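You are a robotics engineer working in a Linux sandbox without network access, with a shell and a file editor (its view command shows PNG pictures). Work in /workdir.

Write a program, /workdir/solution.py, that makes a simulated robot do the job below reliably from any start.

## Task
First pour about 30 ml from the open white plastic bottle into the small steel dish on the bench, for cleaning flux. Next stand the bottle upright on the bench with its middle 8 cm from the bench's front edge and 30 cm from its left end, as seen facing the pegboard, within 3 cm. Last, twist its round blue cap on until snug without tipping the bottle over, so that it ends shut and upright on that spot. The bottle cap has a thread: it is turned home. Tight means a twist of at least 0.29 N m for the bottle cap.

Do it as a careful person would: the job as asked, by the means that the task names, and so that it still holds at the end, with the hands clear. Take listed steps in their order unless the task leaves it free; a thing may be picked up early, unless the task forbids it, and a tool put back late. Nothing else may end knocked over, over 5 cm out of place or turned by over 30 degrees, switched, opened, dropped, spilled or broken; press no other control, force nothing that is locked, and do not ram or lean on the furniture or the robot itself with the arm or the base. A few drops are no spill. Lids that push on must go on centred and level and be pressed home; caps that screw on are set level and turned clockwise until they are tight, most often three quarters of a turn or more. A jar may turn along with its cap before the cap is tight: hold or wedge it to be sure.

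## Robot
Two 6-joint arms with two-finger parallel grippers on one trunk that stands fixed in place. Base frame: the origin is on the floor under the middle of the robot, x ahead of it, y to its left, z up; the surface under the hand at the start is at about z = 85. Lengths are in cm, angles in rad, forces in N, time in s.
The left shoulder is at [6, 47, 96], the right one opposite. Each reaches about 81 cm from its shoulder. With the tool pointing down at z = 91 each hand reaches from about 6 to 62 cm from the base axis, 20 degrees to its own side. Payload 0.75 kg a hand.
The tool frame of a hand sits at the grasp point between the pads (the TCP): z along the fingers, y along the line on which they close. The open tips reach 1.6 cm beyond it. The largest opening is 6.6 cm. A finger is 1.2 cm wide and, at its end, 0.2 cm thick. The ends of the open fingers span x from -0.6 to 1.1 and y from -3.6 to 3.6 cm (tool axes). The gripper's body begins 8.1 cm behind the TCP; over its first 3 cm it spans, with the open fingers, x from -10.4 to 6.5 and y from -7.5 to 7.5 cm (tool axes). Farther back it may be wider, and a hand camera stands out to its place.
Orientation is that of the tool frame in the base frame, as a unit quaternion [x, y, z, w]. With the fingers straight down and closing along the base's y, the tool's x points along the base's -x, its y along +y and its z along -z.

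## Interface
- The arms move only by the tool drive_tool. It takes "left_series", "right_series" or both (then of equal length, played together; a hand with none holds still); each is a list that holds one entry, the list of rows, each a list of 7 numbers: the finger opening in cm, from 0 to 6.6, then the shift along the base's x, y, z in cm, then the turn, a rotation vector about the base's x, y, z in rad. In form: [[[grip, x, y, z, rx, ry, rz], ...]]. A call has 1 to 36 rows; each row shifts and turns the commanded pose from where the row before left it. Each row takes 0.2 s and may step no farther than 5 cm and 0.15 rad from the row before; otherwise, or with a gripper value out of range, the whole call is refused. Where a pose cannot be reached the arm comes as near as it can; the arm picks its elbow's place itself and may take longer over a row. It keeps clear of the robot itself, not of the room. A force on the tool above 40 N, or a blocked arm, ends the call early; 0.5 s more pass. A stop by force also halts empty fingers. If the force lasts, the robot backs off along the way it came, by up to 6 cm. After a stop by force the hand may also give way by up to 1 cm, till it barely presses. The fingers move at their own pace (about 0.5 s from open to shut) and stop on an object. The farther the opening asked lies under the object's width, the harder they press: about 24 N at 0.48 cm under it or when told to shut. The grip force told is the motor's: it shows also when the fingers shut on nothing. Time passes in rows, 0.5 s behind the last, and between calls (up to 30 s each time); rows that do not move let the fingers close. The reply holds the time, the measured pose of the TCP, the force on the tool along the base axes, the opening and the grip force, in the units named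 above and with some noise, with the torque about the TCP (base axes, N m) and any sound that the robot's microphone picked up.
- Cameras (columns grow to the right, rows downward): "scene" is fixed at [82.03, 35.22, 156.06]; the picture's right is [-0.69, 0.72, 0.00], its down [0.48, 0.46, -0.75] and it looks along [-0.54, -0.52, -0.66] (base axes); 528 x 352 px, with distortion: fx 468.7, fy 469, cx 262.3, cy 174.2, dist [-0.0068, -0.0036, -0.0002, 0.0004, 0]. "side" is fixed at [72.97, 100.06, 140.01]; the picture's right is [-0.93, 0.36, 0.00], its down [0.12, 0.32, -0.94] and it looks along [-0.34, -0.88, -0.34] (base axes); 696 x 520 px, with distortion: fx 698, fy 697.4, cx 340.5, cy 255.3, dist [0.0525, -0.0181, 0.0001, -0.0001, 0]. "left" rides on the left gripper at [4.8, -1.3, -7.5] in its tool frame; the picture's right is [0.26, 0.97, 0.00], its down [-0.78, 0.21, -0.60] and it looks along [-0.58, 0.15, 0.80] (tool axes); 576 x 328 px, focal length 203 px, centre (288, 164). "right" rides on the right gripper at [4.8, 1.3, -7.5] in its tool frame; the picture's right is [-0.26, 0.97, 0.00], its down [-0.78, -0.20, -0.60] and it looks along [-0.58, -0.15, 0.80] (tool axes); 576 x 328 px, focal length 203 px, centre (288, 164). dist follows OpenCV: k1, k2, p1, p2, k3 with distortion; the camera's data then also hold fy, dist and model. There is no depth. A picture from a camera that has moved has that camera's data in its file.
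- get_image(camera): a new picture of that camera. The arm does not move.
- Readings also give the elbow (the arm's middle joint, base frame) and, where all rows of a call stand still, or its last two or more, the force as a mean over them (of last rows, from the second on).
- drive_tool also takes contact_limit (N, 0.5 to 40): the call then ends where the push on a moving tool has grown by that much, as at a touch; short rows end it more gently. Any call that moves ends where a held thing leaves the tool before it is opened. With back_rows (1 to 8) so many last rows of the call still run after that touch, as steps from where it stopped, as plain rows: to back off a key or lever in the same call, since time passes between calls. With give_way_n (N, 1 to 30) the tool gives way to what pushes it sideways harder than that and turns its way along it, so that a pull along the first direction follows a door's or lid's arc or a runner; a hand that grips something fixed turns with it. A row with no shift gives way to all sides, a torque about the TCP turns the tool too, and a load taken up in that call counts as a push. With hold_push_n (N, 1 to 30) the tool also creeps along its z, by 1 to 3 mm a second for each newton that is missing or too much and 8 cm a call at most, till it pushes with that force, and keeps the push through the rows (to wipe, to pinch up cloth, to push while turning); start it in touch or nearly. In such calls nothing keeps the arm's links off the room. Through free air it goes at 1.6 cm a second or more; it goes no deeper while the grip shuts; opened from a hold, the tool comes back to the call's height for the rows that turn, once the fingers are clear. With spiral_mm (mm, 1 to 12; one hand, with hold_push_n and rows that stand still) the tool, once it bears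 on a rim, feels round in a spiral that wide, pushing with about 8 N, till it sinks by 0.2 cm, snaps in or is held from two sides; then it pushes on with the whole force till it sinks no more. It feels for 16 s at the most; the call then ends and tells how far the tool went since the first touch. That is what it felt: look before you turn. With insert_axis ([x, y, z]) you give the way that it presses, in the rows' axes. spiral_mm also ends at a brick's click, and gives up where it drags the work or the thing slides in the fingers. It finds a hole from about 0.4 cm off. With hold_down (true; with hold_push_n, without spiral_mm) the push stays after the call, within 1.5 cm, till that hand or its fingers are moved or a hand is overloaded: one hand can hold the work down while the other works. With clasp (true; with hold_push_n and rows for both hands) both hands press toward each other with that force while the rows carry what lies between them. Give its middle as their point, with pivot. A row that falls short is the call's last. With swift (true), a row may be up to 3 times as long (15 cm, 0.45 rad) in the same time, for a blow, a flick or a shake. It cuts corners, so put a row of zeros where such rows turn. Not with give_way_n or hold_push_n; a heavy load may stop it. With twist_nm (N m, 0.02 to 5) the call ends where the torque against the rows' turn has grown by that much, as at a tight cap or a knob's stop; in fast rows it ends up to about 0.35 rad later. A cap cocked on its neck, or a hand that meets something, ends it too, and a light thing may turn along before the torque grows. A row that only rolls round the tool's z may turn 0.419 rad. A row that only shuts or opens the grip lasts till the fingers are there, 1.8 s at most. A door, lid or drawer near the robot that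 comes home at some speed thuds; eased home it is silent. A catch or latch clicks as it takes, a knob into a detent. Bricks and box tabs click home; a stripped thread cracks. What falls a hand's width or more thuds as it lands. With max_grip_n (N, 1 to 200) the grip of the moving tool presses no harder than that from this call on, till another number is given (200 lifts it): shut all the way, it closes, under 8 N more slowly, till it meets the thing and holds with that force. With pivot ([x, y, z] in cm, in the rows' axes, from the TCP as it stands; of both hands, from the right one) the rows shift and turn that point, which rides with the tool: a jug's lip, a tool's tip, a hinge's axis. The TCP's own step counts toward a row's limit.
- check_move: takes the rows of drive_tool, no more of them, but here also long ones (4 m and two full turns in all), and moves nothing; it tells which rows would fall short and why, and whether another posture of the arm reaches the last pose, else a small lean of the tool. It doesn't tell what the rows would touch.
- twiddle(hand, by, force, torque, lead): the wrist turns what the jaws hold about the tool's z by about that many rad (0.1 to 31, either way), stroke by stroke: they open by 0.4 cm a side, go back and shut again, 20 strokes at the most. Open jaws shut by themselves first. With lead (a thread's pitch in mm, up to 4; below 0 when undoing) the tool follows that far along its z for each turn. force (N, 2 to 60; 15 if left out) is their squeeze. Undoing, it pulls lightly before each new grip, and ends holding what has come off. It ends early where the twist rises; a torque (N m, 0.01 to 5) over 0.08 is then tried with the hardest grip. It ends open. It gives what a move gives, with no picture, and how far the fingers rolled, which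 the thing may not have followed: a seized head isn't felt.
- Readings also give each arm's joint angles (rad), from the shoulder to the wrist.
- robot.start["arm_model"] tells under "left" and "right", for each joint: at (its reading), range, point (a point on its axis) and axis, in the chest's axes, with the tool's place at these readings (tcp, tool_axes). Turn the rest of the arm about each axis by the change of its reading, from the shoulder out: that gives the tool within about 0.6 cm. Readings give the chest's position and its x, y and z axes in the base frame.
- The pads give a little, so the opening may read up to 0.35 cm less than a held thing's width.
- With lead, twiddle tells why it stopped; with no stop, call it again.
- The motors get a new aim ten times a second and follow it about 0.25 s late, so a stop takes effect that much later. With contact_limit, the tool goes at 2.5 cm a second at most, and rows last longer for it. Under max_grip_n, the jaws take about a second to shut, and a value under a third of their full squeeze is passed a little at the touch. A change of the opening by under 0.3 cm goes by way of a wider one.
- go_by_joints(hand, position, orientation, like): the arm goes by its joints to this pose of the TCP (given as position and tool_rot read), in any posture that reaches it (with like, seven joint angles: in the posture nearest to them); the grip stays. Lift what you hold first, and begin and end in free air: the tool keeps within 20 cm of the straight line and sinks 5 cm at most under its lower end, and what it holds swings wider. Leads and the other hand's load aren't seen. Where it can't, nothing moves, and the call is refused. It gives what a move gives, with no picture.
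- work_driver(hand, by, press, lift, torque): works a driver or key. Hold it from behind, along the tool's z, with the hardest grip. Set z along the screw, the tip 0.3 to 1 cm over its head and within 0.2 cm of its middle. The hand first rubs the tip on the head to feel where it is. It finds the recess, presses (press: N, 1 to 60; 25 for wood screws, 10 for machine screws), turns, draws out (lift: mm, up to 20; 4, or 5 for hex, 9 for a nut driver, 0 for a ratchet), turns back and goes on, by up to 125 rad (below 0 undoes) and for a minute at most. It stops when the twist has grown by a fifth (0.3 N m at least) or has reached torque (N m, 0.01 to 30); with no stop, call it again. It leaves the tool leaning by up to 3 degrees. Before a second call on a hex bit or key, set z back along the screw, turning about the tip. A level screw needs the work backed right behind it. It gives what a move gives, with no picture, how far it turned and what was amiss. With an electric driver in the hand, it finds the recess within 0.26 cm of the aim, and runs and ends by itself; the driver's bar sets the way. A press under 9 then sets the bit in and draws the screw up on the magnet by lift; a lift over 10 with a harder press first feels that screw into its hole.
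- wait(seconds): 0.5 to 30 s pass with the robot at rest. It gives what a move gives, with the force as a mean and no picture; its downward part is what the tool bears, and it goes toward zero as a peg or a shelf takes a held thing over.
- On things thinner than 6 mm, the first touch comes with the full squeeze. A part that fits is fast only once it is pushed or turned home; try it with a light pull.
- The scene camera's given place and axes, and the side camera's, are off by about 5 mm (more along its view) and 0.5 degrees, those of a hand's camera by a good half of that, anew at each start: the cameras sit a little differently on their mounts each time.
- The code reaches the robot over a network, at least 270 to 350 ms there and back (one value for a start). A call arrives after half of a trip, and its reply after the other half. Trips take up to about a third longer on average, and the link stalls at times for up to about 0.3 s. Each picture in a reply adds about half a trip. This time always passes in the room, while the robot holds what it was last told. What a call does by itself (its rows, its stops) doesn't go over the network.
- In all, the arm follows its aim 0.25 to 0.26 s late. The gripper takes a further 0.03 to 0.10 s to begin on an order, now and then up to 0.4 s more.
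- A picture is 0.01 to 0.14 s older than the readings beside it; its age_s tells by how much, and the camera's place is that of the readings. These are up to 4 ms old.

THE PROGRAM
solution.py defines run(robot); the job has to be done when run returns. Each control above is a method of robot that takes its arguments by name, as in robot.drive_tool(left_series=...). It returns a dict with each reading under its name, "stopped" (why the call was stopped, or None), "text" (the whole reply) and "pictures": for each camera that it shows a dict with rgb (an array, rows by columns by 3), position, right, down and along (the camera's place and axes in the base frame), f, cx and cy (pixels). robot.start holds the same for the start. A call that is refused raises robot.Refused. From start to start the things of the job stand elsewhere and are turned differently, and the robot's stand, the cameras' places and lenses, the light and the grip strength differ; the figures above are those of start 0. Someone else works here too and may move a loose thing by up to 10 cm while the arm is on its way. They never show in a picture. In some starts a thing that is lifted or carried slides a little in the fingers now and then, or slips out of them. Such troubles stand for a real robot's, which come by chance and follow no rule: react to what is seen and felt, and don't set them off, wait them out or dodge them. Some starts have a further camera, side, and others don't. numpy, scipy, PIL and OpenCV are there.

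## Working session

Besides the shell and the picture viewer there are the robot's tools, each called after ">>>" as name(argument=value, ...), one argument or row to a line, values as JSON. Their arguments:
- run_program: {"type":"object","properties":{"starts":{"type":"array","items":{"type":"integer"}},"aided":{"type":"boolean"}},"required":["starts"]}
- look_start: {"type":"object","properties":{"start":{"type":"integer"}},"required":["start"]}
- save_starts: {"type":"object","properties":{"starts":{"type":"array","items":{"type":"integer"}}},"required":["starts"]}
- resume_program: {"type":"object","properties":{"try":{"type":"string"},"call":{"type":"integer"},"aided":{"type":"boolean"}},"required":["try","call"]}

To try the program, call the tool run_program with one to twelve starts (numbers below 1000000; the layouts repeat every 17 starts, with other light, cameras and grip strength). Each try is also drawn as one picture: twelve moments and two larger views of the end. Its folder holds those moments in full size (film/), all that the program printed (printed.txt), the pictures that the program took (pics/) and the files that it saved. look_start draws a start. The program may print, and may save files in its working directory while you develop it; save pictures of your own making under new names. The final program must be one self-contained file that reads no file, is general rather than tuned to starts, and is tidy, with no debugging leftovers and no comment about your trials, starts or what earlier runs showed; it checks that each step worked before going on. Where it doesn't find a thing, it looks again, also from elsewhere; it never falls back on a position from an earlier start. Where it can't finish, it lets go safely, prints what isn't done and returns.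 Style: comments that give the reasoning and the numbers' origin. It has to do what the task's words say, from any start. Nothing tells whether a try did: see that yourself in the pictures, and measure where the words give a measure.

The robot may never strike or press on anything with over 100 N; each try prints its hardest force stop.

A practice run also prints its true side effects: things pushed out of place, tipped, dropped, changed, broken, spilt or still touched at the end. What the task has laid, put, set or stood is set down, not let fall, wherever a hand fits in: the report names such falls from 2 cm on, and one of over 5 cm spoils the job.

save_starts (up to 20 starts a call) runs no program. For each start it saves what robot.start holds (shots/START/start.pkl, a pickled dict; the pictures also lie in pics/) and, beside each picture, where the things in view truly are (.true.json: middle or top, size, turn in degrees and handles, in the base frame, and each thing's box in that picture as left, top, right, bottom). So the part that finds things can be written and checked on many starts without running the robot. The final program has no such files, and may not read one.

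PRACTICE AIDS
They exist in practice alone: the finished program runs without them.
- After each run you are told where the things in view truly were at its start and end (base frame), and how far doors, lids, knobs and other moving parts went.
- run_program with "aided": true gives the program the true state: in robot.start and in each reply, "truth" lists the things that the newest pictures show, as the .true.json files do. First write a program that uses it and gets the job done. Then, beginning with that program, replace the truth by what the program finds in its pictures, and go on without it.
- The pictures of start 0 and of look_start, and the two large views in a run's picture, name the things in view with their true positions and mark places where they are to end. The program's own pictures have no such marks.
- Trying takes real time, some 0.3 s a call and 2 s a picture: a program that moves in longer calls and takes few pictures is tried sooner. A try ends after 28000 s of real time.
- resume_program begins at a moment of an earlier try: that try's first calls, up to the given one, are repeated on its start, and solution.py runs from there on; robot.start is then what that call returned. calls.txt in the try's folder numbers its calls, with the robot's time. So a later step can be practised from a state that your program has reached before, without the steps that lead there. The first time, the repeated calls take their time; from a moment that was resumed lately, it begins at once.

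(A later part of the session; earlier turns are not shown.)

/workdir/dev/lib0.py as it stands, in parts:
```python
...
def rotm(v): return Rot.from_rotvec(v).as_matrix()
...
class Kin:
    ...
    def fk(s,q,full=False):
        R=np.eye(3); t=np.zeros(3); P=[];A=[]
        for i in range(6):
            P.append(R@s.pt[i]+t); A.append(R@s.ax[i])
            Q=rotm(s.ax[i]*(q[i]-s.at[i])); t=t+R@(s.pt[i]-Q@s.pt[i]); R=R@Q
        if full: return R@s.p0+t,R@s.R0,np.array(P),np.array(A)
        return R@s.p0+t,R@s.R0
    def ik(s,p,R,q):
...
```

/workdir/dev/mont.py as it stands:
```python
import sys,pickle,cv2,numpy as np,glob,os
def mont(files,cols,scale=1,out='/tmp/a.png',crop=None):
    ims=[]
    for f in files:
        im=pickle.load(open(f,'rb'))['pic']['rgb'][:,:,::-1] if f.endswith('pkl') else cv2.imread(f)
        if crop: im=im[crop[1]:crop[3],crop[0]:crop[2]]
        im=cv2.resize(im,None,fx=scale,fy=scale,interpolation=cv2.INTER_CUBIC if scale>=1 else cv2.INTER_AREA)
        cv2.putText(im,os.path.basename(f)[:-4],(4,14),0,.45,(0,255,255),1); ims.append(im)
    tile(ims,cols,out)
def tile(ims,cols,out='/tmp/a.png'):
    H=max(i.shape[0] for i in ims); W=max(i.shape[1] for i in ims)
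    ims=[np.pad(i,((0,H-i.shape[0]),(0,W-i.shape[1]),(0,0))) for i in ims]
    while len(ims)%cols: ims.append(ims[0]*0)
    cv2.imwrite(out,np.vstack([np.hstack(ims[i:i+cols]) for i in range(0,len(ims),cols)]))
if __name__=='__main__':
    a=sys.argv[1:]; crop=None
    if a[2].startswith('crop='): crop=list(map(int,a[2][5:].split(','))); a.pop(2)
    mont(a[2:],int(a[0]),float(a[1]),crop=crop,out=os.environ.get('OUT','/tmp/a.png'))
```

>>> run_program(
  starts=[1,5,17,10],
  aided=true,
)

```text
start 1: the program ran to its end; ended at 69 s after 38 calls; force stops 0; side effects: alcohol tipped; spilled 15 ml or g; alcohol is still touched; something was spilt; picture: runs/005_start1/film.png
truly, at the start (base frame, cm): alcohol bottle middle [41.1, 3.0, 91.4], turned -84.0 degrees; steel dish middle [42.1, 20.4, 86.6], turned 90.0 degrees; bench left end top [46.0, 5.0, 85.0], turned -90.0 degrees; bottle cap middle [35.0, -15.0, 85.8], turned -90.0 degrees; flux brush middle [54.2, 14.0, 86.0], turned -86.0 degrees; spare memory chip middle [55.2, -11.5, 85.8], turned -95.0 degrees; windowed chip middle [55.3, -17.2, 85.9], turned -92.0 degrees; chip tray middle [57.2, -15.0, 85.4], turned -90.0 degrees; spare memory chip middle [59.2, -11.5, 85.8], turned -86.0 degrees; windowed chip middle [59.1, -17.2, 85.9], turned -87.0 degrees; tester socket lever middle [58.5, -26.0, 90.1], turned to 0.0 degrees (shut 0.0, open 85.0); cartridge middle [65.9, 4.8, 86.0], turned -93.0 degrees; cartridge middle [65.9, -2.7, 86.0], turned -85.0 degrees
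truly, at the end (base frame, cm): alcohol bottle middle [36.3, 4.7, 91.6], turned -131.0 degrees; steel dish middle [42.1, 20.4, 86.6], turned 90.0 degrees; bench left end top [46.0, 5.0, 85.0], turned -90.0 degrees; flux brush middle [54.2, 14.0, 86.0], turned -86.0 degrees; bottle cap middle [35.0, -15.0, 85.8], turned -90.0 degrees; spare memory chip middle [55.2, -11.5, 85.8], turned -95.0 degrees; spare memory chip middle [59.2, -11.5, 85.8], turned -86.0 degrees; chip tray middle [57.2, -15.0, 85.4], turned -90.0 degrees; windowed chip middle [55.3, -17.2, 85.9], turned -92.0 degrees; cartridge middle [65.9, 4.8, 86.0], turned -93.0 degrees; cartridge middle [65.9, -2.7, 86.0], turned -85.0 degrees; windowed chip middle [59.1, -17.2, 85.9], turned -87.0 degrees; tester socket lever middle [58.5, -26.0, 90.1], turned to 0.0 degrees (shut 0.0, open 85.0); block battery middle [65.2, -21.4, 85.8], turned -6.0 degrees; test key middle [59.2, -32.0, 87.8], slid to -0.0 (shut 0.0, open 0.2); memory chip tester middle [61.8, -29.0, 87.2], turned -90.0 degrees
truly, parts that move: tester socket lever turns from 0 (shut) to 85 (open) degrees: 0 at the start, 0 to 0 on the way, 0 at the end; test key slides from 0 (shut) to 2 (open) mm: -0 at the start, -0 to -0 on the way, -0 at the end; eraser timer dial turns from 0 (shut) to 270 (open) degrees: 0 at the start, 0 to 0 on the way, 0 at the end
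20s at left [41.13  2.91 91.23] pitch 28.0 q [ 0.9   0.4   1.94  0.04 -0.27 -0.04] F [-6.1, 8.3, 1.8] open 6.58 0.1 [{'centre': [41.1, 3.0, 91.4], 'yaw': -84.0, 'tilt': 0, 'foot_top_z': [85.0, 97.8]}] 
23s shut left [41.14  2.89 91.24] pitch 28.0 q [ 0.9   0.4   1.94  0.05 -0.27 -0.04] F [-4.3, 7.6, 1.4] open 4.93 27.7 [{'centre': [41.0, 2.9, 91.4], 'yaw': -84.0, 'tilt': 0, 'foot_top_z': [85.0, 97.8]}] 
28s lift left [41.29  2.81 98.8 ] pitch 27.4 q [ 0.89  0.25  1.87 -0.11 -0.07  0.09] F [10.6, -13.5, -4.2] open 4.93 28.2 [{'centre': [41.3, 2.9, 98.9], 'yaw': -84.0, 'tilt': 1, 'foot_top_z': [92.4, 105.4]}] 
34s 30 left [37.4   1.98 97.07] pitch 58.2 q [ 0.96  0.34  1.51 -0.    0.74  0.  ] F [-9.1, 15.2, -3.9] open 4.93 28.2 [{'centre': [37.8, 2.1, 97.4], 'yaw': -90.0, 'tilt': 30, 'foot_top_z': [90.1, 104.8]}] 
40s 60 left [37.59  1.88 95.99] pitch 89.1 q [ 0.96  0.75  0.75 -0.    1.63  0.  ] F [10.1, -15.5, -0.6] open 4.93 28.1 [{'centre': [38.3, 1.9, 96.4], 'yaw': -104.0, 'tilt': 60, 'foot_top_z': [90.2, 102.7]}] 
IK fail left [37.55968774  1.91571475 97.        ] 0.058189434694989904
44s 70 left [36.99  2.66 98.3 ] pitch 96.5 q [0.96 0.98 0.24 0.   2.04 0.  ] F [-3.7, 5.5, -0.9] open 4.93 28.3 [{'centre': [37.5, 2.8, 99.1], 'yaw': -110.0, 'tilt': 67, 'foot_top_z': [93.3, 104.9]}] 
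IK fail left [37.55968774  1.91571475 97.        ] 0.15970450182561696
48s 80 left [36.22  3.79 96.08] pitch 103.2 q [0.96 1.01 0.26 0.   2.09 0.  ] F [-5.1, 9.9, -2.0] open 4.93 28.0 [{'centre': [36.7, 3.9, 96.4], 'yaw': -119.0, 'tilt': 75, 'foot_top_z': [91.3, 101.5]}] 
IK fail left [37.55968774  1.91571475 97.        ] 0.2988011683175918
52s 90 left [36.    4.15 94.24] pitch 106.5 q [0.96 1.05 0.26 0.   2.12 0.  ] F [-6.3, 9.1, -0.4] open 4.93 28.1 [{'centre': [36.5, 4.3, 94.6], 'yaw': -124.0, 'tilt': 78, 'foot_top_z': [89.8, 99.4]}] 
IK fail left [37.55968774  1.91571475 97.        ] 0.45519869169257526
56s 100 left [35.95  4.3  92.97] pitch 108.0 q [0.96 1.07 0.28 0.   2.12 0.  ] F [-8.0, 12.0, -2.5] open 4.93 28.0 [{'centre': [36.4, 4.4, 93.3], 'yaw': -126.0, 'tilt': 80, 'foot_top_z': [88.7, 98.0]}] 
IK fail left [37.55968774  1.91571475 97.        ] 0.693618512870869
60s 115 left [35.69  4.62 91.29] pitch 110.9 q [0.96 1.09 0.3  0.   2.11 0.  ] F [-6.8, 10.3, -2.0] open 4.93 28.0 [{'centre': [36.2, 4.7, 91.7], 'yaw': -131.0, 'tilt': 82, 'foot_top_z': [87.3, 96.0]}]

start 5: the program ran to its end; ended at 67 s after 35 calls; force stops 0; side effects: alcohol tipped; spilled 23 ml or g; alcohol is still touched; something was spilt; picture: runs/005_start5/film.png
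truly, at the start (base frame, cm): alcohol bottle middle [43.5, -7.2, 91.4], turned -175.0 degrees; steel dish middle [42.9, 14.8, 86.6], turned -78.0 degrees; bench left end top [41.0, 5.0, 85.0], turned -90.0 degrees; bottle cap middle [30.0, -15.0, 85.8], turned -90.0 degrees; flux brush middle [49.2, 1.1, 86.0], turned -86.0 degrees; windowed chip middle [50.3, -17.2, 85.9], turned -92.0 degrees; spare memory chip middle [50.2, -11.5, 85.8], turned -95.0 degrees; chip tray middle [52.2, -15.0, 85.4], turned -90.0 degrees; windowed chip middle [54.1, -17.2, 85.9], turned -87.0 degrees; test key middle [54.2, -32.0, 87.8], slid to -0.0 (shut 0.0, open 0.2); spare memory chip middle [54.2, -11.5, 85.8], turned -86.0 degrees; cartridge middle [60.9, 4.8, 86.0], turned -93.0 degrees; memory chip tester middle [56.7, -29.0, 87.2], turned -90.0 degrees; cartridge middle [60.9, -2.7, 86.0], turned -85.0 degrees; block battery middle [60.1, -21.4, 85.8], turned -6.0 degrees; block battery middle [62.0, -28.1, 88.8], turned -90.0 degrees
truly, at the end (base frame, cm): alcohol bottle middle [32.9, 1.9, 90.8], turned -155.0 degrees; steel dish middle [42.9, 14.8, 86.6], turned -78.0 degrees; bench left end top [41.0, 5.0, 85.0], turned -90.0 degrees; flux brush middle [49.2, 1.1, 86.0], turned -86.0 degrees; bottle cap middle [30.0, -15.0, 85.8], turned -90.0 degrees; spare memory chip middle [50.2, -11.5, 85.8], turned -95.0 degrees; spare memory chip middle [54.2, -11.5, 85.8], turned -86.0 degrees; chip tray middle [52.2, -15.0, 85.4], turned -90.0 degrees; windowed chip middle [50.3, -17.2, 85.9], turned -92.0 degrees; cartridge middle [60.9, 4.8, 86.0], turned -93.0 degrees; cartridge middle [60.9, -2.7, 86.0], turned -85.0 degrees; windowed chip middle [54.1, -17.2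, 85.9], turned -87.0 degrees; block battery middle [60.1, -21.4, 85.8], turned -6.0 degrees; memory chip tester middle [56.7, -29.0, 87.2], turned -90.0 degrees; eraser start key middle [68.2, -16.6, 90.9], slid to -0.0 (shut 0.0, open 0.2); eraser timer dial middle [67.4, -21.2, 88.4], turned to 0.0 degrees (shut 0.0, open 270.0)
truly, parts that move: test key slides from 0 (shut) to 2 (open) mm: -0 at the start, -0 to -0 on the way, -0 at the end; eraser timer dial turns from 0 (shut) to 270 (open) degrees: 0 at the start, 0 to 0 on the way, 0 at the end; eraser start key slides from 0 (shut) to 2 (open) mm: -0 at the start, -0 to -0 on the way, -0 at the end
20s at left [43.55 -7.24 91.02] pitch 28.0 q [ 0.97  0.65  1.48  0.1  -0.07 -0.1 ] F [-2.8, 6.4, 1.4] open 6.61 0.0 [{'centre': [43.4, -7.8, 91.4], 'yaw': 179.0, 'tilt': 0, 'foot_top_z': [85.0, 97.8]}] 
22s shut left [43.48 -7.3  91.03] pitch 27.9 q [ 0.97  0.65  1.48  0.02 -0.07 -0.02] F [-4.3, 7.9, -0.8] open 5.07 33.3 [{'centre': [42.7, -8.3, 91.5], 'yaw': 178.0, 'tilt': 4, 'foot_top_z': [84.9, 98.1]}] 
26s lift left [43.46 -7.37 98.38] pitch 28.2 q [ 0.97  0.54  1.4   0.02  0.12 -0.02] F [-0.2, 0.0, -10.2] open 5.07 33.1 [{'centre': [42.6, -8.4, 98.9], 'yaw': 178.0, 'tilt': 5, 'foot_top_z': [92.2, 105.5]}] 
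33s 30 left [32.7   2.3  97.83] pitch 57.3 q [ 1.03  0.23  1.65 -0.    0.69  0.01] F [-3.2, 8.7, -1.0] open 5.06 32.6 [{'centre': [32.7, 1.3, 98.1], 'yaw': 178.0, 'tilt': 30, 'foot_top_z': [90.8, 105.4]}] 
39s 60 left [32.92  2.12 96.93] pitch 88.0 q [ 1.03  0.59  1.    0.    1.51 -0.  ] F [-12.9, 20.4, -8.4] open 5.06 32.5 [{'centre': [33.3, 1.1, 96.8], 'yaw': -170.0, 'tilt': 60, 'foot_top_z': [90.5, 103.0]}] 
41s 70 left [33.06  2.13 97.09] pitch 98.0 q [ 1.03  0.78  0.66 -0.    1.84 -0.  ] F [-16.1, 27.8, -10.4] open 5.06 33.1 [{'centre': [33.5, 1.1, 96.7], 'yaw': -164.0, 'tilt': 70, 'foot_top_z': [91.2, 102.3]}] 
IK fail left [32.91226896  2.14450357 97.        ] 0.060129440507251816
45s 80 left [33.07  1.9  95.43] pitch 104.4 q [ 1.03  1.01  0.29  0.    2.09 -0.  ] F [5.5, -9.3, 1.6] open 5.06 33.1 [{'centre': [33.4, 0.9, 94.9], 'yaw': -159.0, 'tilt': 76, 'foot_top_z': [90.0, 99.9]}] 
IK fail left [32.91226896  2.14450357 97.        ] 0.27392381157802126
48s 90 left [32.78  2.47 95.75] pitch 106.2 q [ 1.03  1.03  0.26 -0.    2.14  0.  ] F [-6.2, 10.9, -1.3] open 5.06 33.6 [{'centre': [33.1, 1.5, 95.2], 'yaw': -158.0, 'tilt': 78, 'foot_top_z': [90.4, 100.0]}] 
IK fail left [32.91226896  2.14450357 97.        ] 0.43757545642619905
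53s 100 left [32.61  2.62 93.54] pitch 109.1 q [1.03 1.07 0.26 0.   2.15 0.  ] F [-5.9, 9.8, -1.7] open 5.06 32.8 [{'centre': [32.9, 1.6, 93.0], 'yaw': -157.0, 'tilt': 81, 'foot_top_z': [88.5, 97.5]}] 
IK fail left [32.91226896  2.14450357 97.        ] 0.6830280768494972
57s 115 left [32.5   2.89 91.4 ] pitch 111.8 q [ 1.03  1.09  0.29 -0.    2.14 -0.  ] F [-9.7, 14.7, -2.2] open 5.06 32.7 [{'centre': [32.8, 1.9, 90.8], 'yaw': -155.0, 'tilt': 84, 'foot_top_z': [86.6, 95.0]}]

start 17: the program ran to its end; ended at 70 s after 38 calls; force stops 0; side effects: alcohol tipped; spilled 4 ml or g; alcohol is still touched; something was spilt; picture: runs/005_start17/film.png
truly, at the start (base frame, cm): alcohol bottle middle [48.3, -4.0, 91.4], turned 78.0 degrees; steel dish middle [37.6, 10.8, 86.6], turned -155.0 degrees; bench left end top [46.0, 0.0, 85.0], turned -90.0 degrees; bottle cap middle [35.0, -20.0, 85.8], turned -90.0 degrees; flux brush middle [54.2, -3.2, 86.0], turned -86.0 degrees; windowed chip middle [55.3, -22.2, 85.9], turned -92.0 degrees; spare memory chip middle [55.2, -16.5, 85.8], turned -95.0 degrees; tester socket lever middle [58.5, -31.0, 90.1], turned to 0.0 degrees (shut 0.0, open 85.0); chip tray middle [57.2, -20.0, 85.4], turned -90.0 degrees; windowed chip middle [59.1, -22.2, 85.9], turned -87.0 degrees; spare memory chip middle [59.2, -16.5, 85.8], turned -86.0 degrees; test key middle [59.2, -37.0, 87.8], slid to -0.0 (shut 0.0, open 0.2)
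truly, at the end (base frame, cm): alcohol bottle middle [33.4, 2.9, 90.8], turned 40.0 degrees; steel dish middle [37.6, 10.8, 86.6], turned -155.0 degrees; bench left end top [46.0, 0.0, 85.0], turned -90.0 degrees; flux brush middle [54.2, -3.2, 86.0], turned -86.0 degrees; bottle cap middle [35.0, -20.0, 85.8], turned -90.0 degrees; spare memory chip middle [55.2, -16.5, 85.8], turned -95.0 degrees; spare memory chip middle [59.2, -16.5, 85.8], turned -86.0 degrees; cartridge middle [65.9, -0.2, 86.0], turned -93.0 degrees; chip tray middle [57.2, -20.0, 85.4], turned -90.0 degrees; windowed chip middle [55.3, -22.2, 85.9], turned -92.0 degrees; cartridge middle [65.9, -7.7, 86.0], turned -85.0 degrees; windowed chip middle [59.1, -22.2, 85.9], turned -87.0 degrees; tester socket lever middle [58.5, -31.0, 90.1], turned to 0.0 degrees (shut 0.0, open 85.0); test key middle [59.2, -37.0, 87.8], slid to -0.0 (shut 0.0, open 0.2); block battery middle [65.2, -26.4, 85.8], turned -6.0 degrees; memory chip tester middle [61.8, -34.0, 87.2], turned -90.0 degrees
truly, parts that move: tester socket lever turns from 0 (shut) to 85 (open) degrees: 0 at the start, 0 to 0 on the way, 0 at the end; test key slides from 0 (shut) to 2 (open) mm: -0 at the start, -0 to -0 on the way, -0 at the end; eraser start key slides from 0 (shut) to 2 (open) mm: -0 at the start, -0 to -0 on the way, -0 at the end; eraser drawer slides from 0 (shut) to 85 (open) mm: 0 at the start, 0 to 0 on the way, 0 at the end; eraser timer dial turns from 0 (shut) to 270 (open) degrees: 0 at the start, 0 to 0 on the way, 0 at the end
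19s at left [48.38 -4.14 91.38] pitch 27.7 q [ 0.88  0.66  1.46  0.03 -0.06 -0.04] F [-11.3, 13.7, 1.4] open 6.61 0.0 [{'centre': [48.3, -4.1, 91.4], 'yaw': 77.0, 'tilt': 0, 'foot_top_z': [85.0, 97.8]}] 
22s shut left [48.45 -4.13 91.4 ] pitch 27.6 q [ 0.88  0.66  1.46  0.   -0.06 -0.01] F [-6.0, 6.1, 2.2] open 4.99 23.9 [{'centre': [48.0, -4.4, 91.4], 'yaw': 76.0, 'tilt': 0, 'foot_top_z': [85.0, 97.8]}] 
26s lift left [48.16 -4.34 98.81] pitch 27.6 q [ 0.88  0.55  1.38  0.04  0.13 -0.04] F [11.1, -14.4, -4.7] open 4.99 24.0 [{'centre': [47.6, -4.7, 98.9], 'yaw': 76.0, 'tilt': 1, 'foot_top_z': [92.4, 105.3]}] 
34s 30 left [37.8  -3.01 98.02] pitch 56.9 q [1.   0.47 1.28 0.   0.82 0.  ] F [-3.2, 5.5, -3.1] open 4.99 23.9 [{'centre': [37.3, -3.2, 97.9], 'yaw': 66.0, 'tilt': 28, 'foot_top_z': [90.5, 105.2]}] 
IK fail left [37.77874705 -2.93803107 97.        ] 0.0805989786807422
41s 60 left [36.89 -1.89 96.99] pitch 87.1 q [1.01 0.99 0.26 0.   1.84 0.  ] F [1.3, -3.7, 2.7] open 4.99 24.4 [{'centre': [36.4, -2.1, 96.8], 'yaw': 55.0, 'tilt': 58, 'foot_top_z': [90.3, 103.2]}] 
IK fail left [37.77874705 -2.93803107 97.        ] 0.23068103755063374
45s 70 left [35.51  0.57 95.68] pitch 96.6 q [ 1.    1.01  0.27  0.    1.98 -0.  ] F [-7.7, 10.1, -1.7] open 4.99 23.8 [{'centre': [34.9, 0.4, 95.4], 'yaw': 49.0, 'tilt': 67, 'foot_top_z': [89.6, 101.2]}] 
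IK fail left [37.77874705 -2.93803107 97.        ] 0.3476319385471552
49s 80 left [34.41  2.39 94.31] pitch 104.5 q [ 1.    1.04  0.28 -0.    2.08 -0.  ] F [-3.3, 4.8, -2.1] open 4.99 24.3 [{'centre': [33.8, 2.3, 94.0], 'yaw': 44.0, 'tilt': 75, 'foot_top_z': [88.9, 99.2]}] 
IK fail left [37.77874705 -2.93803107 97.        ] 0.43167206687606413
53s 90 left [34.17  2.68 93.96] pitch 106.1 q [1.   1.05 0.27 0.   2.1  0.  ] F [-7.7, 11.5, -1.8] open 4.99 24.0 [{'centre': [33.6, 2.6, 93.7], 'yaw': 43.0, 'tilt': 77, 'foot_top_z': [88.7, 98.7]}] 
IK fail left [37.77874705 -2.93803107 97.        ] 0.5535237010613121
57s 100 left [34.13  2.82 92.06] pitch 108.3 q [1.   1.08 0.28 0.   2.1  0.  ] F [-8.1, 11.7, -1.4] open 4.99 23.8 [{'centre': [33.5, 2.7, 91.8], 'yaw': 41.0, 'tilt': 79, 'foot_top_z': [87.0, 96.6]}] 
IK fail left [37.77874705 -2.93803107 97.        ] 0.7585800345823901
61s 115 left [34.01  3.   91.21] pitch 109.8 q [1.   1.12 0.24 0.   2.13 0.  ] F [1.6, -1.1, 0.4] open 4.99 23.8 [{'centre': [33.4, 2.9, 91.0], 'yaw': 40.0, 'tilt': 81, 'foot_top_z': [86.3, 95.6]}]

start 10: the program ran to its end; ended at 66 s after 37 calls; force stops 0; side effects: alcohol tipped; spilled 70 ml or g; alcohol is still touched; something was spilt; picture: runs/005_start10/film.png
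truly, at the start (base frame, cm): alcohol bottle middle [44.8, -1.0, 91.4], turned -100.0 degrees; steel dish middle [33.4, 5.9, 86.6], turned -134.0 degrees; bench left end top [41.0, 5.0, 85.0], turned -90.0 degrees; bottle cap middle [30.0, -15.0, 85.8], turned -90.0 degrees; flux brush middle [52.4, 5.0, 86.0], turned -86.0 degrees; tester socket lever middle [53.5, -26.0, 90.1], turned to 0.0 degrees (shut 0.0, open 85.0); windowed chip middle [50.3, -17.2, 85.9], turned -92.0 degrees; spare memory chip middle [50.2, -11.5, 85.8], turned -95.0 degrees; chip tray middle [52.2, -15.0, 85.4], turned -90.0 degrees; windowed chip middle [54.1, -17.2, 85.9], turned -87.0 degrees; test key middle [54.2, -32.0, 87.8], slid to -0.0 (shut 0.0, open 0.2); spare memory chip middle [54.2, -11.5, 85.8], turned -86.0 degrees; cartridge middle [60.9, 4.8, 86.0], turned -93.0 degrees; memory chip tester middle [56.8, -29.0, 87.2], turned -90.0 degrees; cartridge middle [60.9, -2.7, 86.0], turned -85.0 degrees; block battery middle [60.2, -21.4, 85.8], turned -6.0 degrees
truly, at the end (base frame, cm): alcohol bottle middle [33.0, 2.7, 91.6], turned -150.0 degrees; steel dish middle [33.4, 5.9, 86.6], turned -134.0 degrees; bench left end top [41.0, 5.0, 85.0], turned -90.0 degrees; bottle cap middle [30.0, -15.0, 85.8], turned -90.0 degrees; flux brush middle [52.4, 5.0, 86.0], turned -86.0 degrees; spare memory chip middle [50.2, -11.5, 85.8], turned -95.0 degrees; spare memory chip middle [54.2, -11.5, 85.8], turned -86.0 degrees; chip tray middle [52.2, -15.0, 85.4], turned -90.0 degrees; windowed chip middle [50.3, -17.2, 85.9], turned -92.0 degrees; cartridge middle [60.9, 4.8, 86.0], turned -93.0 degrees; cartridge middle [60.9, -2.7, 86.0], turned -85.0 degrees; windowed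 chip middle [54.1, -17.2, 85.9], turned -87.0 degrees; tester socket lever middle [53.5, -26.0, 90.1], turned to 0.0 degrees (shut 0.0, open 85.0); test key middle [54.2, -32.0, 87.8], slid to -0.0 (shut 0.0, open 0.2); block battery middle [60.2, -21.4, 85.8], turned -6.0 degrees; memory chip tester middle [56.8, -29.0, 87.2], turned -90.0 degrees
truly, parts that move: tester socket lever turns from 0 (shut) to 85 (open) degrees: 0 at the start, 0 to 0 on the way, 0 at the end; test key slides from 0 (shut) to 2 (open) mm: -0 at the start, -0 to -0 on the way, -0 at the end; eraser start key slides from 0 (shut) to 2 (open) mm: -0 at the start, -0 to -0 on the way, -0 at the end; eraser drawer slides from 0 (shut) to 85 (open) mm: 0 at the start, 0 to 0 on the way, 0 at the end; eraser timer dial turns from 0 (shut) to 270 (open) degrees: 0 at the start, 0 to 0 on the way, 0 at the end
19s at left [44.93 -1.08 91.19] pitch 28.0 q [ 0.89  0.53  1.69 -0.03 -0.16  0.04] F [-5.9, 6.2, 0.4] open 6.6 0.0 [{'centre': [44.8, -1.0, 91.4], 'yaw': -100.0, 'tilt': 0, 'foot_top_z': [85.0, 97.8]}] 
21s shut left [45.   -1.02 91.17] pitch 28.2 q [ 0.89  0.53  1.69 -0.03 -0.16  0.03] F [-5.7, 5.7, 1.8] open 4.95 31.3 [{'centre': [45.0, -0.8, 91.4], 'yaw': -99.0, 'tilt': 0, 'foot_top_z': [85.0, 97.8]}] 
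26s lift left [44.89 -1.15 98.51] pitch 27.8 q [0.89 0.41 1.62 0.   0.03 0.  ] F [9.8, -11.4, -5.8] open 4.95 30.8 [{'centre': [44.9, -1.0, 98.7], 'yaw': -99.0, 'tilt': 1, 'foot_top_z': [92.3, 105.2]}] 
33s 30 left [32.8   2.26 97.61] pitch 57.4 q [ 1.03  0.24  1.65  0.    0.69 -0.01] F [-1.1, 0.7, -2.2] open 4.95 30.4 [{'centre': [33.0, 2.3, 98.0], 'yaw': -111.0, 'tilt': 29, 'foot_top_z': [90.6, 105.3]}] 
39s 60 left [32.88  2.18 96.83] pitch 88.2 q [1.03 0.59 1.01 0.   1.51 0.  ] F [-2.2, 3.0, 1.2] open 4.95 31.4 [{'centre': [33.3, 2.1, 97.2], 'yaw': -124.0, 'tilt': 59, 'foot_top_z': [90.8, 103.6]}] 
42s 70 left [32.96  2.14 96.85] pitch 98.0 q [ 1.03  0.78  0.67 -0.    1.83  0.  ] F [-10.1, 17.6, -5.6] open 4.95 30.7 [{'centre': [33.4, 2.0, 97.2], 'yaw': -131.0, 'tilt': 69, 'foot_top_z': [91.5, 102.9]}] 
IK fail left [32.91347938  2.14522987 97.        ] 0.061007891996761175
45s 80 left [32.97  2.09 96.29] pitch 104.1 q [ 1.03  1.01  0.26 -0.    2.12 -0.  ] F [-3.9, 8.1, -1.4] open 4.95 31.2 [{'centre': [33.4, 2.0, 96.6], 'yaw': -136.0, 'tilt': 75, 'foot_top_z': [91.4, 101.7]}] 
IK fail left [32.91347938  2.14522987 97.        ] 0.27405930940681095
49s 90 left [32.66  2.42 94.95] pitch 107.0 q [ 1.03  1.04  0.25  0.    2.14 -0.  ] F [-4.1, 8.2, -0.6] open 4.95 31.0 [{'centre': [33.1, 2.3, 95.2], 'yaw': -138.0, 'tilt': 78, 'foot_top_z': [90.3, 100.1]}] 
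IK fail left [32.91347938  2.14522987 97.        ] 0.43769977258839055
53s 100 left [32.52  2.76 93.61] pitch 109.6 q [ 1.03  1.07  0.26 -0.    2.15 -0.  ] F [-4.9, 9.8, -1.2] open 4.95 30.6 [{'centre': [33.0, 2.6, 93.9], 'yaw': -140.0, 'tilt': 81, 'foot_top_z': [89.2, 98.5]}] 
IK fail left [32.91347938  2.14522987 97.        ] 0.6831685139441469
57s 115 left [32.46  2.88 91.58] pitch 111.9 q [1.03 1.11 0.25 0.   2.16 0.  ] F [-4.9, 7.9, -0.2] open 4.93 30.0 [{'centre': [32.9, 2.7, 91.6], 'yaw': -150.0, 'tilt': 91, 'foot_top_z': [87.8, 95.4]}]
```

```bash
cd /workdir && python3 dev/mont.py 4 5 crop=262,120,334,174 runs/004_start0/p0{15,18,19,22,23,26,27,34}_right*.pkl; python3 - <<'E'
import cv2,numpy as np,sys
sys.path.insert(0,'dev'); from mont import *
import glob
mont(sorted(glob.glob('runs/004_start0/p0*side_[6-9]0.pkl')),4,3,'/tmp/b.png',crop=[290,290,410,400])
a=cv2.imread('/tmp/a.png');b=cv2.imread('/tmp/b.png'); cv2.imwrite('/tmp/a.png',np.vstack([a,b]))
E
ls runs/004_start0/film; python3 -c "
import cv2,glob
for f in glob.glob('runs/004_start0/film/*')[:2]+['runs/004_start0/film.png']: print(cv2.imread(f).shape)"
```

```text
00_0s.png
01_14s.png
02_21s.png
03_33s.png
04_47s.png
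05_59s.png
06_64s.png
07_75s.png
08_87s.png
09_98s.png
10_103s.png
11_109s.png
(400, 640, 3)
(400, 640, 3)
(1000, 1280, 3)
```

View /tmp/a.png

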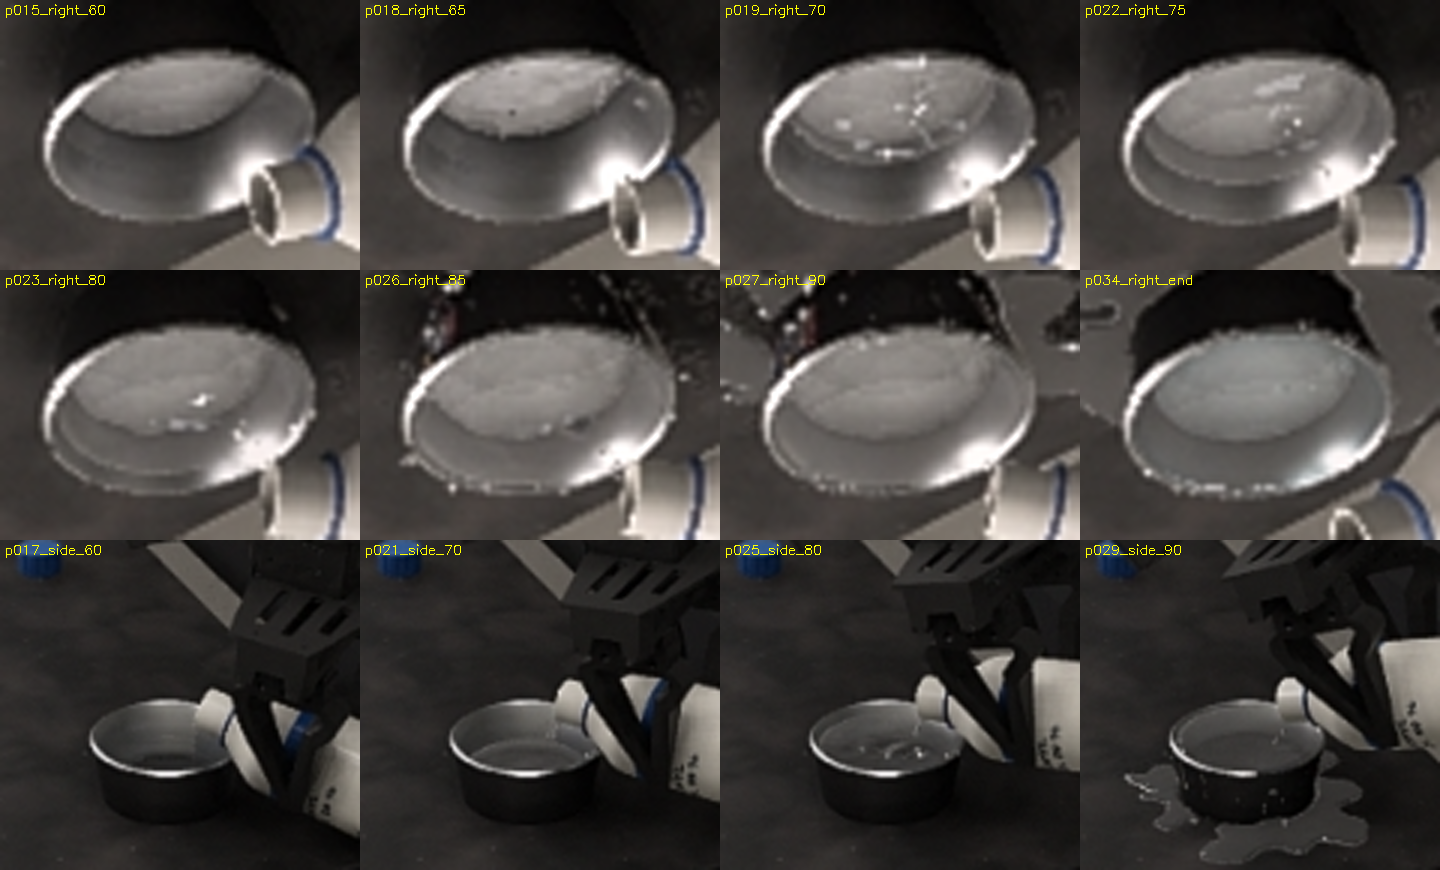

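View /workdir/runs/004_start0/film.png

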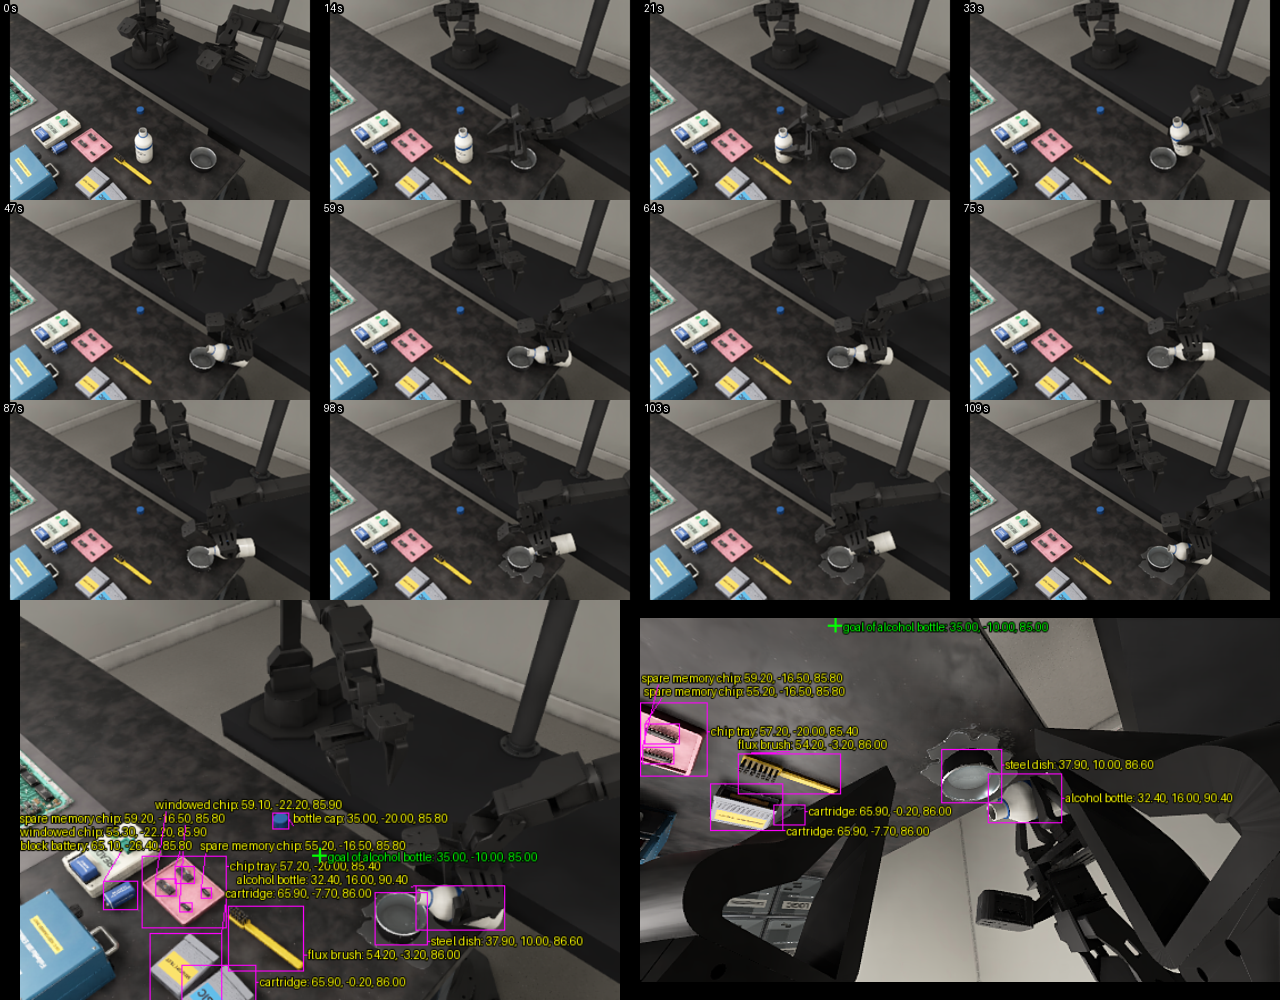

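```bash
cd /workdir && cat > dev/fric.py <<'E'
import sys,pickle,numpy as np
sys.path.insert(0,'dev'); from lib0 import *
np.set_printoptions(linewidth=200,suppress=True,precision=2)
for run in sys.argv[1:]:
    st,log=pickle.load(open(run+'/log.pkl','rb'))
    h='left'; k=Kin(st,h); q=np.array(st[h+'_joint angles'])[J]
    p=np.array(st[h+'_position']); R=Rot.from_quat(st[h+'_tool_rot']).as_matrix()
    print(run)
    for hh,rows,kw,r in log[:26]:
        if hh!=h: continue
        for w in rows: p=p+w[1:4]; R=rotm(w[4:])@R
        qn=np.array(r[h+'_joint angles'])[J]
        qc,e=k.ik(p,R,qn)
        pp,RR,P,A=k.fk(qn,True)
        Jm=np.vstack([np.cross(A,pp-P).T/100,A.T]); tau=Jm.T@np.r_[r[h+'_wrist_force'],r[h+'_wrist_torque']]
        print(len(rows),'dq',(qn-q)*1000//1,'lag mrad',((qc-qn)*1000).round(),'tau',tau,'dp',p-r[h+'_position'],'fk',np.linalg.norm(pp-r[h+'_position']).round(2))
        q=qn
E
python3 dev/fric.py runs/005_start5 runs/005_start17
```

```text
runs/005_start5
24 dq [ -113.  -236.   920.   305. -1739. -1377.] lag mrad [   9.  -19.    8. -299.  -31.  300.] tau [-0.34  2.05 -3.   -0.06 -1.11 -0.08] dp [0.14 0.14 1.22] fk 0.07
6 dq [   7.   18.   16.  165.  -76. -171.] lag mrad [  11.  201.    5. -317. -247.  328.] tau [-1.02 -2.25 -2.12 -0.05 -0.63 -0.05] dp [ 1.61 -1.83 -7.56] fk 0.05
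6 dq [  0.   9.   0.  70.  -9. -71.] lag mrad [  13.  458.  -89. -418. -404.  441.] tau [-1.18 -2.04 -1.98 -0.05 -0.6  -0.05] dp [  2.98  -3.69 -16.51] fk 0.05
6 dq [ -2.   5.   0.  67.   0. -66.] lag mrad [  16.  729. -272. -485. -495.  516.] tau [-0.71 -2.12 -0.86 -0.09 -0.2  -0.09] dp [  4.31  -5.54 -25.12] fk 0.02
21 dq [   1.  431. -329. -676.  -93.  679.] lag mrad [  16.  573. -649.  346. -175. -322.] tau [-0.06 -1.53  2.89  0.05  1.25  0.05] dp [  4.47  -5.87 -24.21] fk 0.04
1 dq [   2.    0.  -18.  154.    1. -150.] lag mrad [  16.  573. -643.  216. -176. -193.] tau [ 0.61 -0.3   2.97 -0.02  0.98 -0.02] dp [  4.27  -5.94 -23.91] fk 0.07
1 dq [  2.   0.   0.  12.   0. -12.] lag mrad [  15.  573. -637.  188. -173. -166.] tau [-0.88 -0.68  1.03 -0.01  0.27 -0.03] dp [  4.22  -5.9  -23.63] fk 0.03
2 dq [  0.   0.  -3. -80.   0.  82.] lag mrad [  15.  573. -635.  268. -173. -248.] tau [-0.6   0.59  2.22 -0.04  0.6  -0.05] dp [  4.29  -5.84 -23.64] fk 0.11
5 dq [  0. -76. -63. -30. 183.  23.] lag mrad [  14.  648. -489.  430. -278. -414.] tau [-0.58  6.67  4.76 -0.    1.62  0.01] dp [  4.36  -5.77 -21.02] fk 0.03
2 dq [  0. -36. -11.  26.   6. -28.] lag mrad [  13.  640. -414.  314. -327. -293.] tau [0.12 6.62 4.55 0.04 1.69 0.03] dp [  4.4  -5.6 -21.1] fk 0.03
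18 dq [  59. -305.  213.  -20.  575.   23.] lag mrad [   9.  567.  -83. -365. -526.  373.] tau [-0.16  0.96 -4.68 -0.05 -3.45 -0.02] dp [  3.92  -5.33 -23.  ] fk 0.03
2 dq [ 2.  0. 27.  5.  3. -5.] lag mrad [  11.  605. -126. -330. -517.  339.] tau [-0.49 -1.24 -4.35 -0.16 -2.12 -0.04] dp [  4.01  -5.63 -23.87] fk 0.08
1 dq [ 4.  0.  2. -5. -8. 10.] lag mrad [   8.  634. -157. -321. -502.  325.] tau [-0.91  0.12  2.53 -0.12  1.41  0.07] dp [  4.22  -5.79 -24.7 ] fk 0.05
18 dq [   0.  356. -639.    6.  817.  -10.] lag mrad [   4.  570. -249.  -61. -355.   34.] tau [0.29 3.93 7.51 0.08 4.69 0.06] dp [  4.41  -5.63 -24.48] fk 0.05
1 dq [-3.  0. -5.  0.  4. -3.] lag mrad [   4.  565. -241.  -64. -357.   38.] tau [0.26 3.69 7.09 0.18 4.4  0.05] dp [  4.4   -5.61 -24.41] fk 0.05
7 dq [   0.  195. -348.   -8.  328.    2.] lag mrad [   4.  437. -621.  -58.   94.   -7.] tau [-0.3   4.64  7.46  0.03  5.62 -0.02] dp [  4.3   -5.58 -24.52] fk 0.04
4 dq [   0.  232. -405.    5.  259.    3.] lag mrad [   4.  204.  -28.  -53. -425.    7.] tau [ 0.19  0.9   1.39 -0.    1.69  0.02] dp [  4.23  -5.48 -24.55] fk 0.06
2 dq [0. 0. 2. 0. 0. 0.] lag mrad [   5.  204. -101.  -53. -321.    0.] tau [ 0.04  0.02  0.4  -0.06  0.68  0.04] dp [  3.97  -5.09 -23.72] fk 0.09
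2 dq [  0.  -5.  34.   2. -10.  -2.] lag mrad [   5.  117.   94.  -53. -336.    3.] tau [ 0.02 -0.49 -1.2  -0.06 -1.6   0.03] dp [  3.82  -4.84 -22.15] fk 0.05
3 dq [ 0. -3. 31. -4.  8.  0.] lag mrad [   5.  115.   76.  -51. -329.    4.] tau [-0.07  2.4   2.17  0.01  1.49 -0.03] dp [  3.82  -4.85 -22.02] fk 0.06
4 dq [  0.   2. -13.  -1.   8.   0.] lag mrad [   5.   98.   28.  -47. -122.   -7.] tau [0.21 2.25 2.21 0.11 1.72 0.01] dp [  3.93  -5.13 -20.11] fk 0.05
4 dq [  0.  12. -49.   1.  32.   2.] lag mrad [  5.  72.  77. -45. -83. -18.] tau [-0.13  0.32  1.26  0.03  1.95 -0.05] dp [  4.06  -5.45 -18.86] fk 0.02
4 dq [  0.   4.  75.   0. -48.  -2.] lag mrad [  4.  71.   2. -44. -37. -17.] tau [-0.42  1.49  2.65 -0.13  3.06 -0.05] dp [  4.06  -5.47 -18.96] fk 0.04
7 dq [  0.  21. -44.   0.  32.   0.] lag mrad [  6.  39.  45. -51. -58. -35.] tau [ 0.14 -0.42  0.23 -0.02  0.79  0.02] dp [  4.29  -5.87 -15.5 ] fk 0.05
7 dq [  0.  20. -35.   2.  23.   2.] lag mrad [  8.  14.  80. -61. -76. -56.] tau [-0.03  0.69  1.23 -0.07  1.57  0.06] dp [  4.6   -6.34 -12.04] fk 0.07
runs/005_start17
23 dq [ -180.   -70.   671.   291. -1655. -1346.] lag mrad [   6.  -25.    6. -234.  -22.  240.] tau [ 0.3   2.79 -2.36 -0.06 -0.79 -0.1 ] dp [0.04 0.21 1.43] fk 0.05
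6 dq [   0.   23.   16.  272.  -82. -270.] lag mrad [  13.  184.    6. -441. -226.  449.] tau [-2.02 -2.07 -1.93 -0.03 -0.73 -0.03] dp [ 1.41 -1.66 -6.99] fk 0.04
6 dq [  2.   7.   2.  42.  -7. -41.] lag mrad [  17.  429.  -80. -496. -384.  510.] tau [-1.28 -2.39 -1.67 -0.03 -0.52 -0.04] dp [  2.71  -3.46 -15.55] fk 0.09
6 dq [  0.   6.   0.  55.  -3. -52.] lag mrad [  22.  685. -246. -555. -480.  569.] tau [-0.62 -1.87 -0.54 -0.03 -0.02 -0.03] dp [  3.99  -5.22 -23.7 ] fk 0.1
20 dq [   7.  416. -333. -747.  -80.  742.] lag mrad [  17.  569. -615.  322. -177. -313.] tau [-0.71 -1.55  2.69 -0.03  1.05 -0.04] dp [  4.35  -5.42 -23.11] fk 0.11
1 dq [   0.    3.  -23.  115.    2. -120.] lag mrad [  17.  566. -607.  238. -177. -228.] tau [-0.02 -0.47  3.42 -0.04  1.03 -0.04] dp [  4.27  -5.28 -23.19] fk 0.06
2 dq [ -3.   2.  -2. -25.  -3.  23.] lag mrad [  19.  564. -606.  263. -174. -251.] tau [ 0.48 -1.14  1.08  0.05  0.32  0.06] dp [  4.2   -5.29 -23.21] fk 0.07
5 dq [  0. -64. -61. -74. 176.  78.] lag mrad [  20.  627. -452.  471. -277. -460.] tau [-1.39  6.74  4.46 -0.    1.49  0.03] dp [  4.02  -5.37 -19.91] fk 0.1
2 dq [  3. -43. -13.  21.   8. -16.] lag mrad [  18.  592. -361.  342. -327. -336.] tau [-0.81  6.16  4.25  0.    1.41  0.02] dp [  3.97  -5.15 -19.89] fk 0.07
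1 dq [  0.  -8.   0.  82.   2. -89.] lag mrad [  14.  590. -344.  209. -334. -201.] tau [ 0.41  3.81 -1.26 -0.   -0.66 -0.02] dp [  4.11  -4.81 -20.4 ] fk 0.08
18 dq [115. -78. -87. -33. 691.  28.] lag mrad [   7.  492. -135. -113. -434.  109.] tau [-0.2   5.23  3.08 -0.12  0.34 -0.03] dp [  3.93  -5.3  -20.69] fk 0.04
1 dq [  7.   0. -15.   0.   7.   6.] lag mrad [   6.  509. -146. -115. -432.  110.] tau [-0.29  4.48  4.9  -0.12  1.9  -0.03] dp [  3.92  -5.41 -21.57] fk 0.1
1 dq [  0.   0.   0.  -2. -10.   2.] lag mrad [   7.  534. -169. -113. -414.  110.] tau [-0.1   1.52  2.47  0.    1.21 -0.01] dp [  3.89  -5.33 -22.59] fk 0.07
18 dq [    2.   508. -1002.     0.  1016.     5.] lag mrad [   3.  245. -246.  -40. -286.    1.] tau [-0.34  0.92  1.81 -0.08  2.33 -0.06] dp [  4.    -5.18 -23.15] fk 0.04
1 dq [  0.  11. -20.   0.   9.   0.] lag mrad [  -0.  234. -106.  -38. -382.   -5.] tau [-1.02  1.21  1.71 -0.32  1.96 -0.01] dp [  4.88  -6.2  -23.23] fk 0.05
1 dq [ 0.  3. -6.  0.  2.  0.] lag mrad [  -3.  123.  160.  -37. -507.   -8.] tau [ 0.5  -1.06 -0.73  0.2  -0.33  0.01] dp [  5.76  -7.25 -23.22] fk 0.02
7 dq [-3. -2. 78.  0. 98. -7.] lag mrad [  -4.  134.   52.  -37. -440.  -12.] tau [-0.02 -0.85 -1.66  0.05 -2.02  0.03] dp [  5.75  -7.16 -22.69] fk 0.05
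3 dq [  0.  16. -59.   0.  32.  -1.] lag mrad [  -4.   96.   59.  -35. -432.  -10.] tau [0.57 0.89 1.83 0.21 2.41 0.02] dp [  8.04 -10.68 -21.38] fk 0.04
3 dq [-1.  2. -3.  0.  2.  0.] lag mrad [  -4.   83.   61.  -32. -427.   -8.] tau [0.56 0.56 1.46 0.21 2.05 0.03] dp [ 10.31 -14.19 -20.06] fk 0.08
5 dq [ 0. 26.  9. -2. 99.  0.] lag mrad [  -4.   58.   51.  -30. -417.   -9.] tau [ 0.3   1.07  1.03 -0.02  0.79  0.04] dp [ 10.22 -14.13 -19.64] fk 0.03
5 dq [ 0.  0. -2.  0.  1.  0.] lag mrad [  -4.   50.   52.  -25. -374.   -7.] tau [-0.16  0.87  0.85 -0.13  0.65  0.  ] dp [ 13.59 -19.45 -16.94] fk 0.05
5 dq [0. 2. 0. 0. 0. 0.] lag mrad [  -4.   44.   52.  -22. -325.   -4.] tau [ 0.12  0.78  0.76 -0.05  0.58  0.01] dp [ 16.96 -24.78 -14.25] fk 0.07
2 dq [ 0. -7. 43.  4. -8.  5.] lag mrad [  -4.   52.    9.  -25. -306.   -8.] tau [ 0.21 -1.   -1.33 -0.04 -1.28  0.02] dp [ 16.98 -24.81 -14.38] fk 0.03
5 dq [  0.  14. -43.   0.  19.   0.] lag mrad [  -3.   36.   51.  -22. -161.  -12.] tau [ 0.24  1.58  2.15 -0.02  2.29  0.03] dp [ 20.53 -30.35 -11.33] fk 0.05
5 dq [  0.   4. -10.   0.  12.   0.] lag mrad [ -3.  30.  61. -21. -52. -14.] tau [ 0.18  0.74  1.57 -0.03  2.07  0.02] dp [ 24.14 -35.96  -8.29] fk 0.02
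```

```bash
cd /workdir && python3 - <<'E'
import pickle,numpy as np
st,log=pickle.load(open('runs/005_start5/log.pkl','rb'))
base=set(st)
for h,rows,kw,r in log[:12]:
    print(h,len(rows),r['time_s'],r[h+'_position'],r[h+'_joint angles'],{k:v for k,v in r.items() if k not in base and 'allow' not in k})
E
```

```text
right 12 3.1 [25.06, -29.92, 110.08] [0.723, -0.323, 0.0, 1.77, 0.01, 1.71, -0.007] {}
left 24 8.8 [37.72, 0.86, 102.0] [0.956, 0.185, 0.0, 1.81, 0.307, 0.106, -0.309] {}
left 6 10.4 [38.05, 0.52, 101.58] [0.963, 0.204, 0.0, 1.826, 0.473, 0.03, -0.48] {'left hand out of reach, approached as far as the arm can': "row 3 (row 3: the arm can't take that pose from this posture; short by 2.1 cm and 0.017 rad)"}
left 6 11.4 [38.14, 0.42, 101.25] [0.963, 0.213, 0.0, 1.826, 0.543, 0.021, -0.55] {'left hand out of reach, approached as far as the arm can': "row 1 (row 1: the arm can't take that pose from this posture; short by 0.4 cm and 0.0 rad)"}
left 6 12.4 [38.19, 0.41, 100.91] [0.962, 0.218, 0.0, 1.826, 0.611, 0.021, -0.616] {'left hand out of reach, approached as far as the arm can': "row 1 (row 1: the arm can't take that pose from this posture; short by 0.5 cm and 0.0 rad)"}
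left 21 18.0 [43.34, -6.87, 90.39] [0.963, 0.649, 0.0, 1.497, -0.065, -0.072, 0.063] {}
left 1 19.2 [43.7, -7.13, 91.0] [0.965, 0.649, 0.0, 1.48, 0.089, -0.07, -0.087] {}
left 1 20.3 [43.55, -7.24, 91.02] [0.967, 0.649, 0.0, 1.48, 0.101, -0.07, -0.098] {}
left 2 22.3 [43.48, -7.3, 91.03] [0.967, 0.649, 0.0, 1.478, 0.021, -0.07, -0.016] {'left_mean force': [-2.98, 4.55, 0.09], 'right_mean force': [3.87, 4.08, 1.42]}
left 5 24.6 [43.43, -7.27, 95.68] [0.967, 0.574, 0.0, 1.415, -0.009, 0.113, 0.007] {}
left 2 25.9 [43.46, -7.37, 98.38] [0.967, 0.538, 0.0, 1.405, 0.017, 0.12, -0.021] {}
left 18 30.9 [33.4, 1.89, 98.92] [1.026, 0.234, 0.0, 1.618, -0.003, 0.695, 0.002] {}
```

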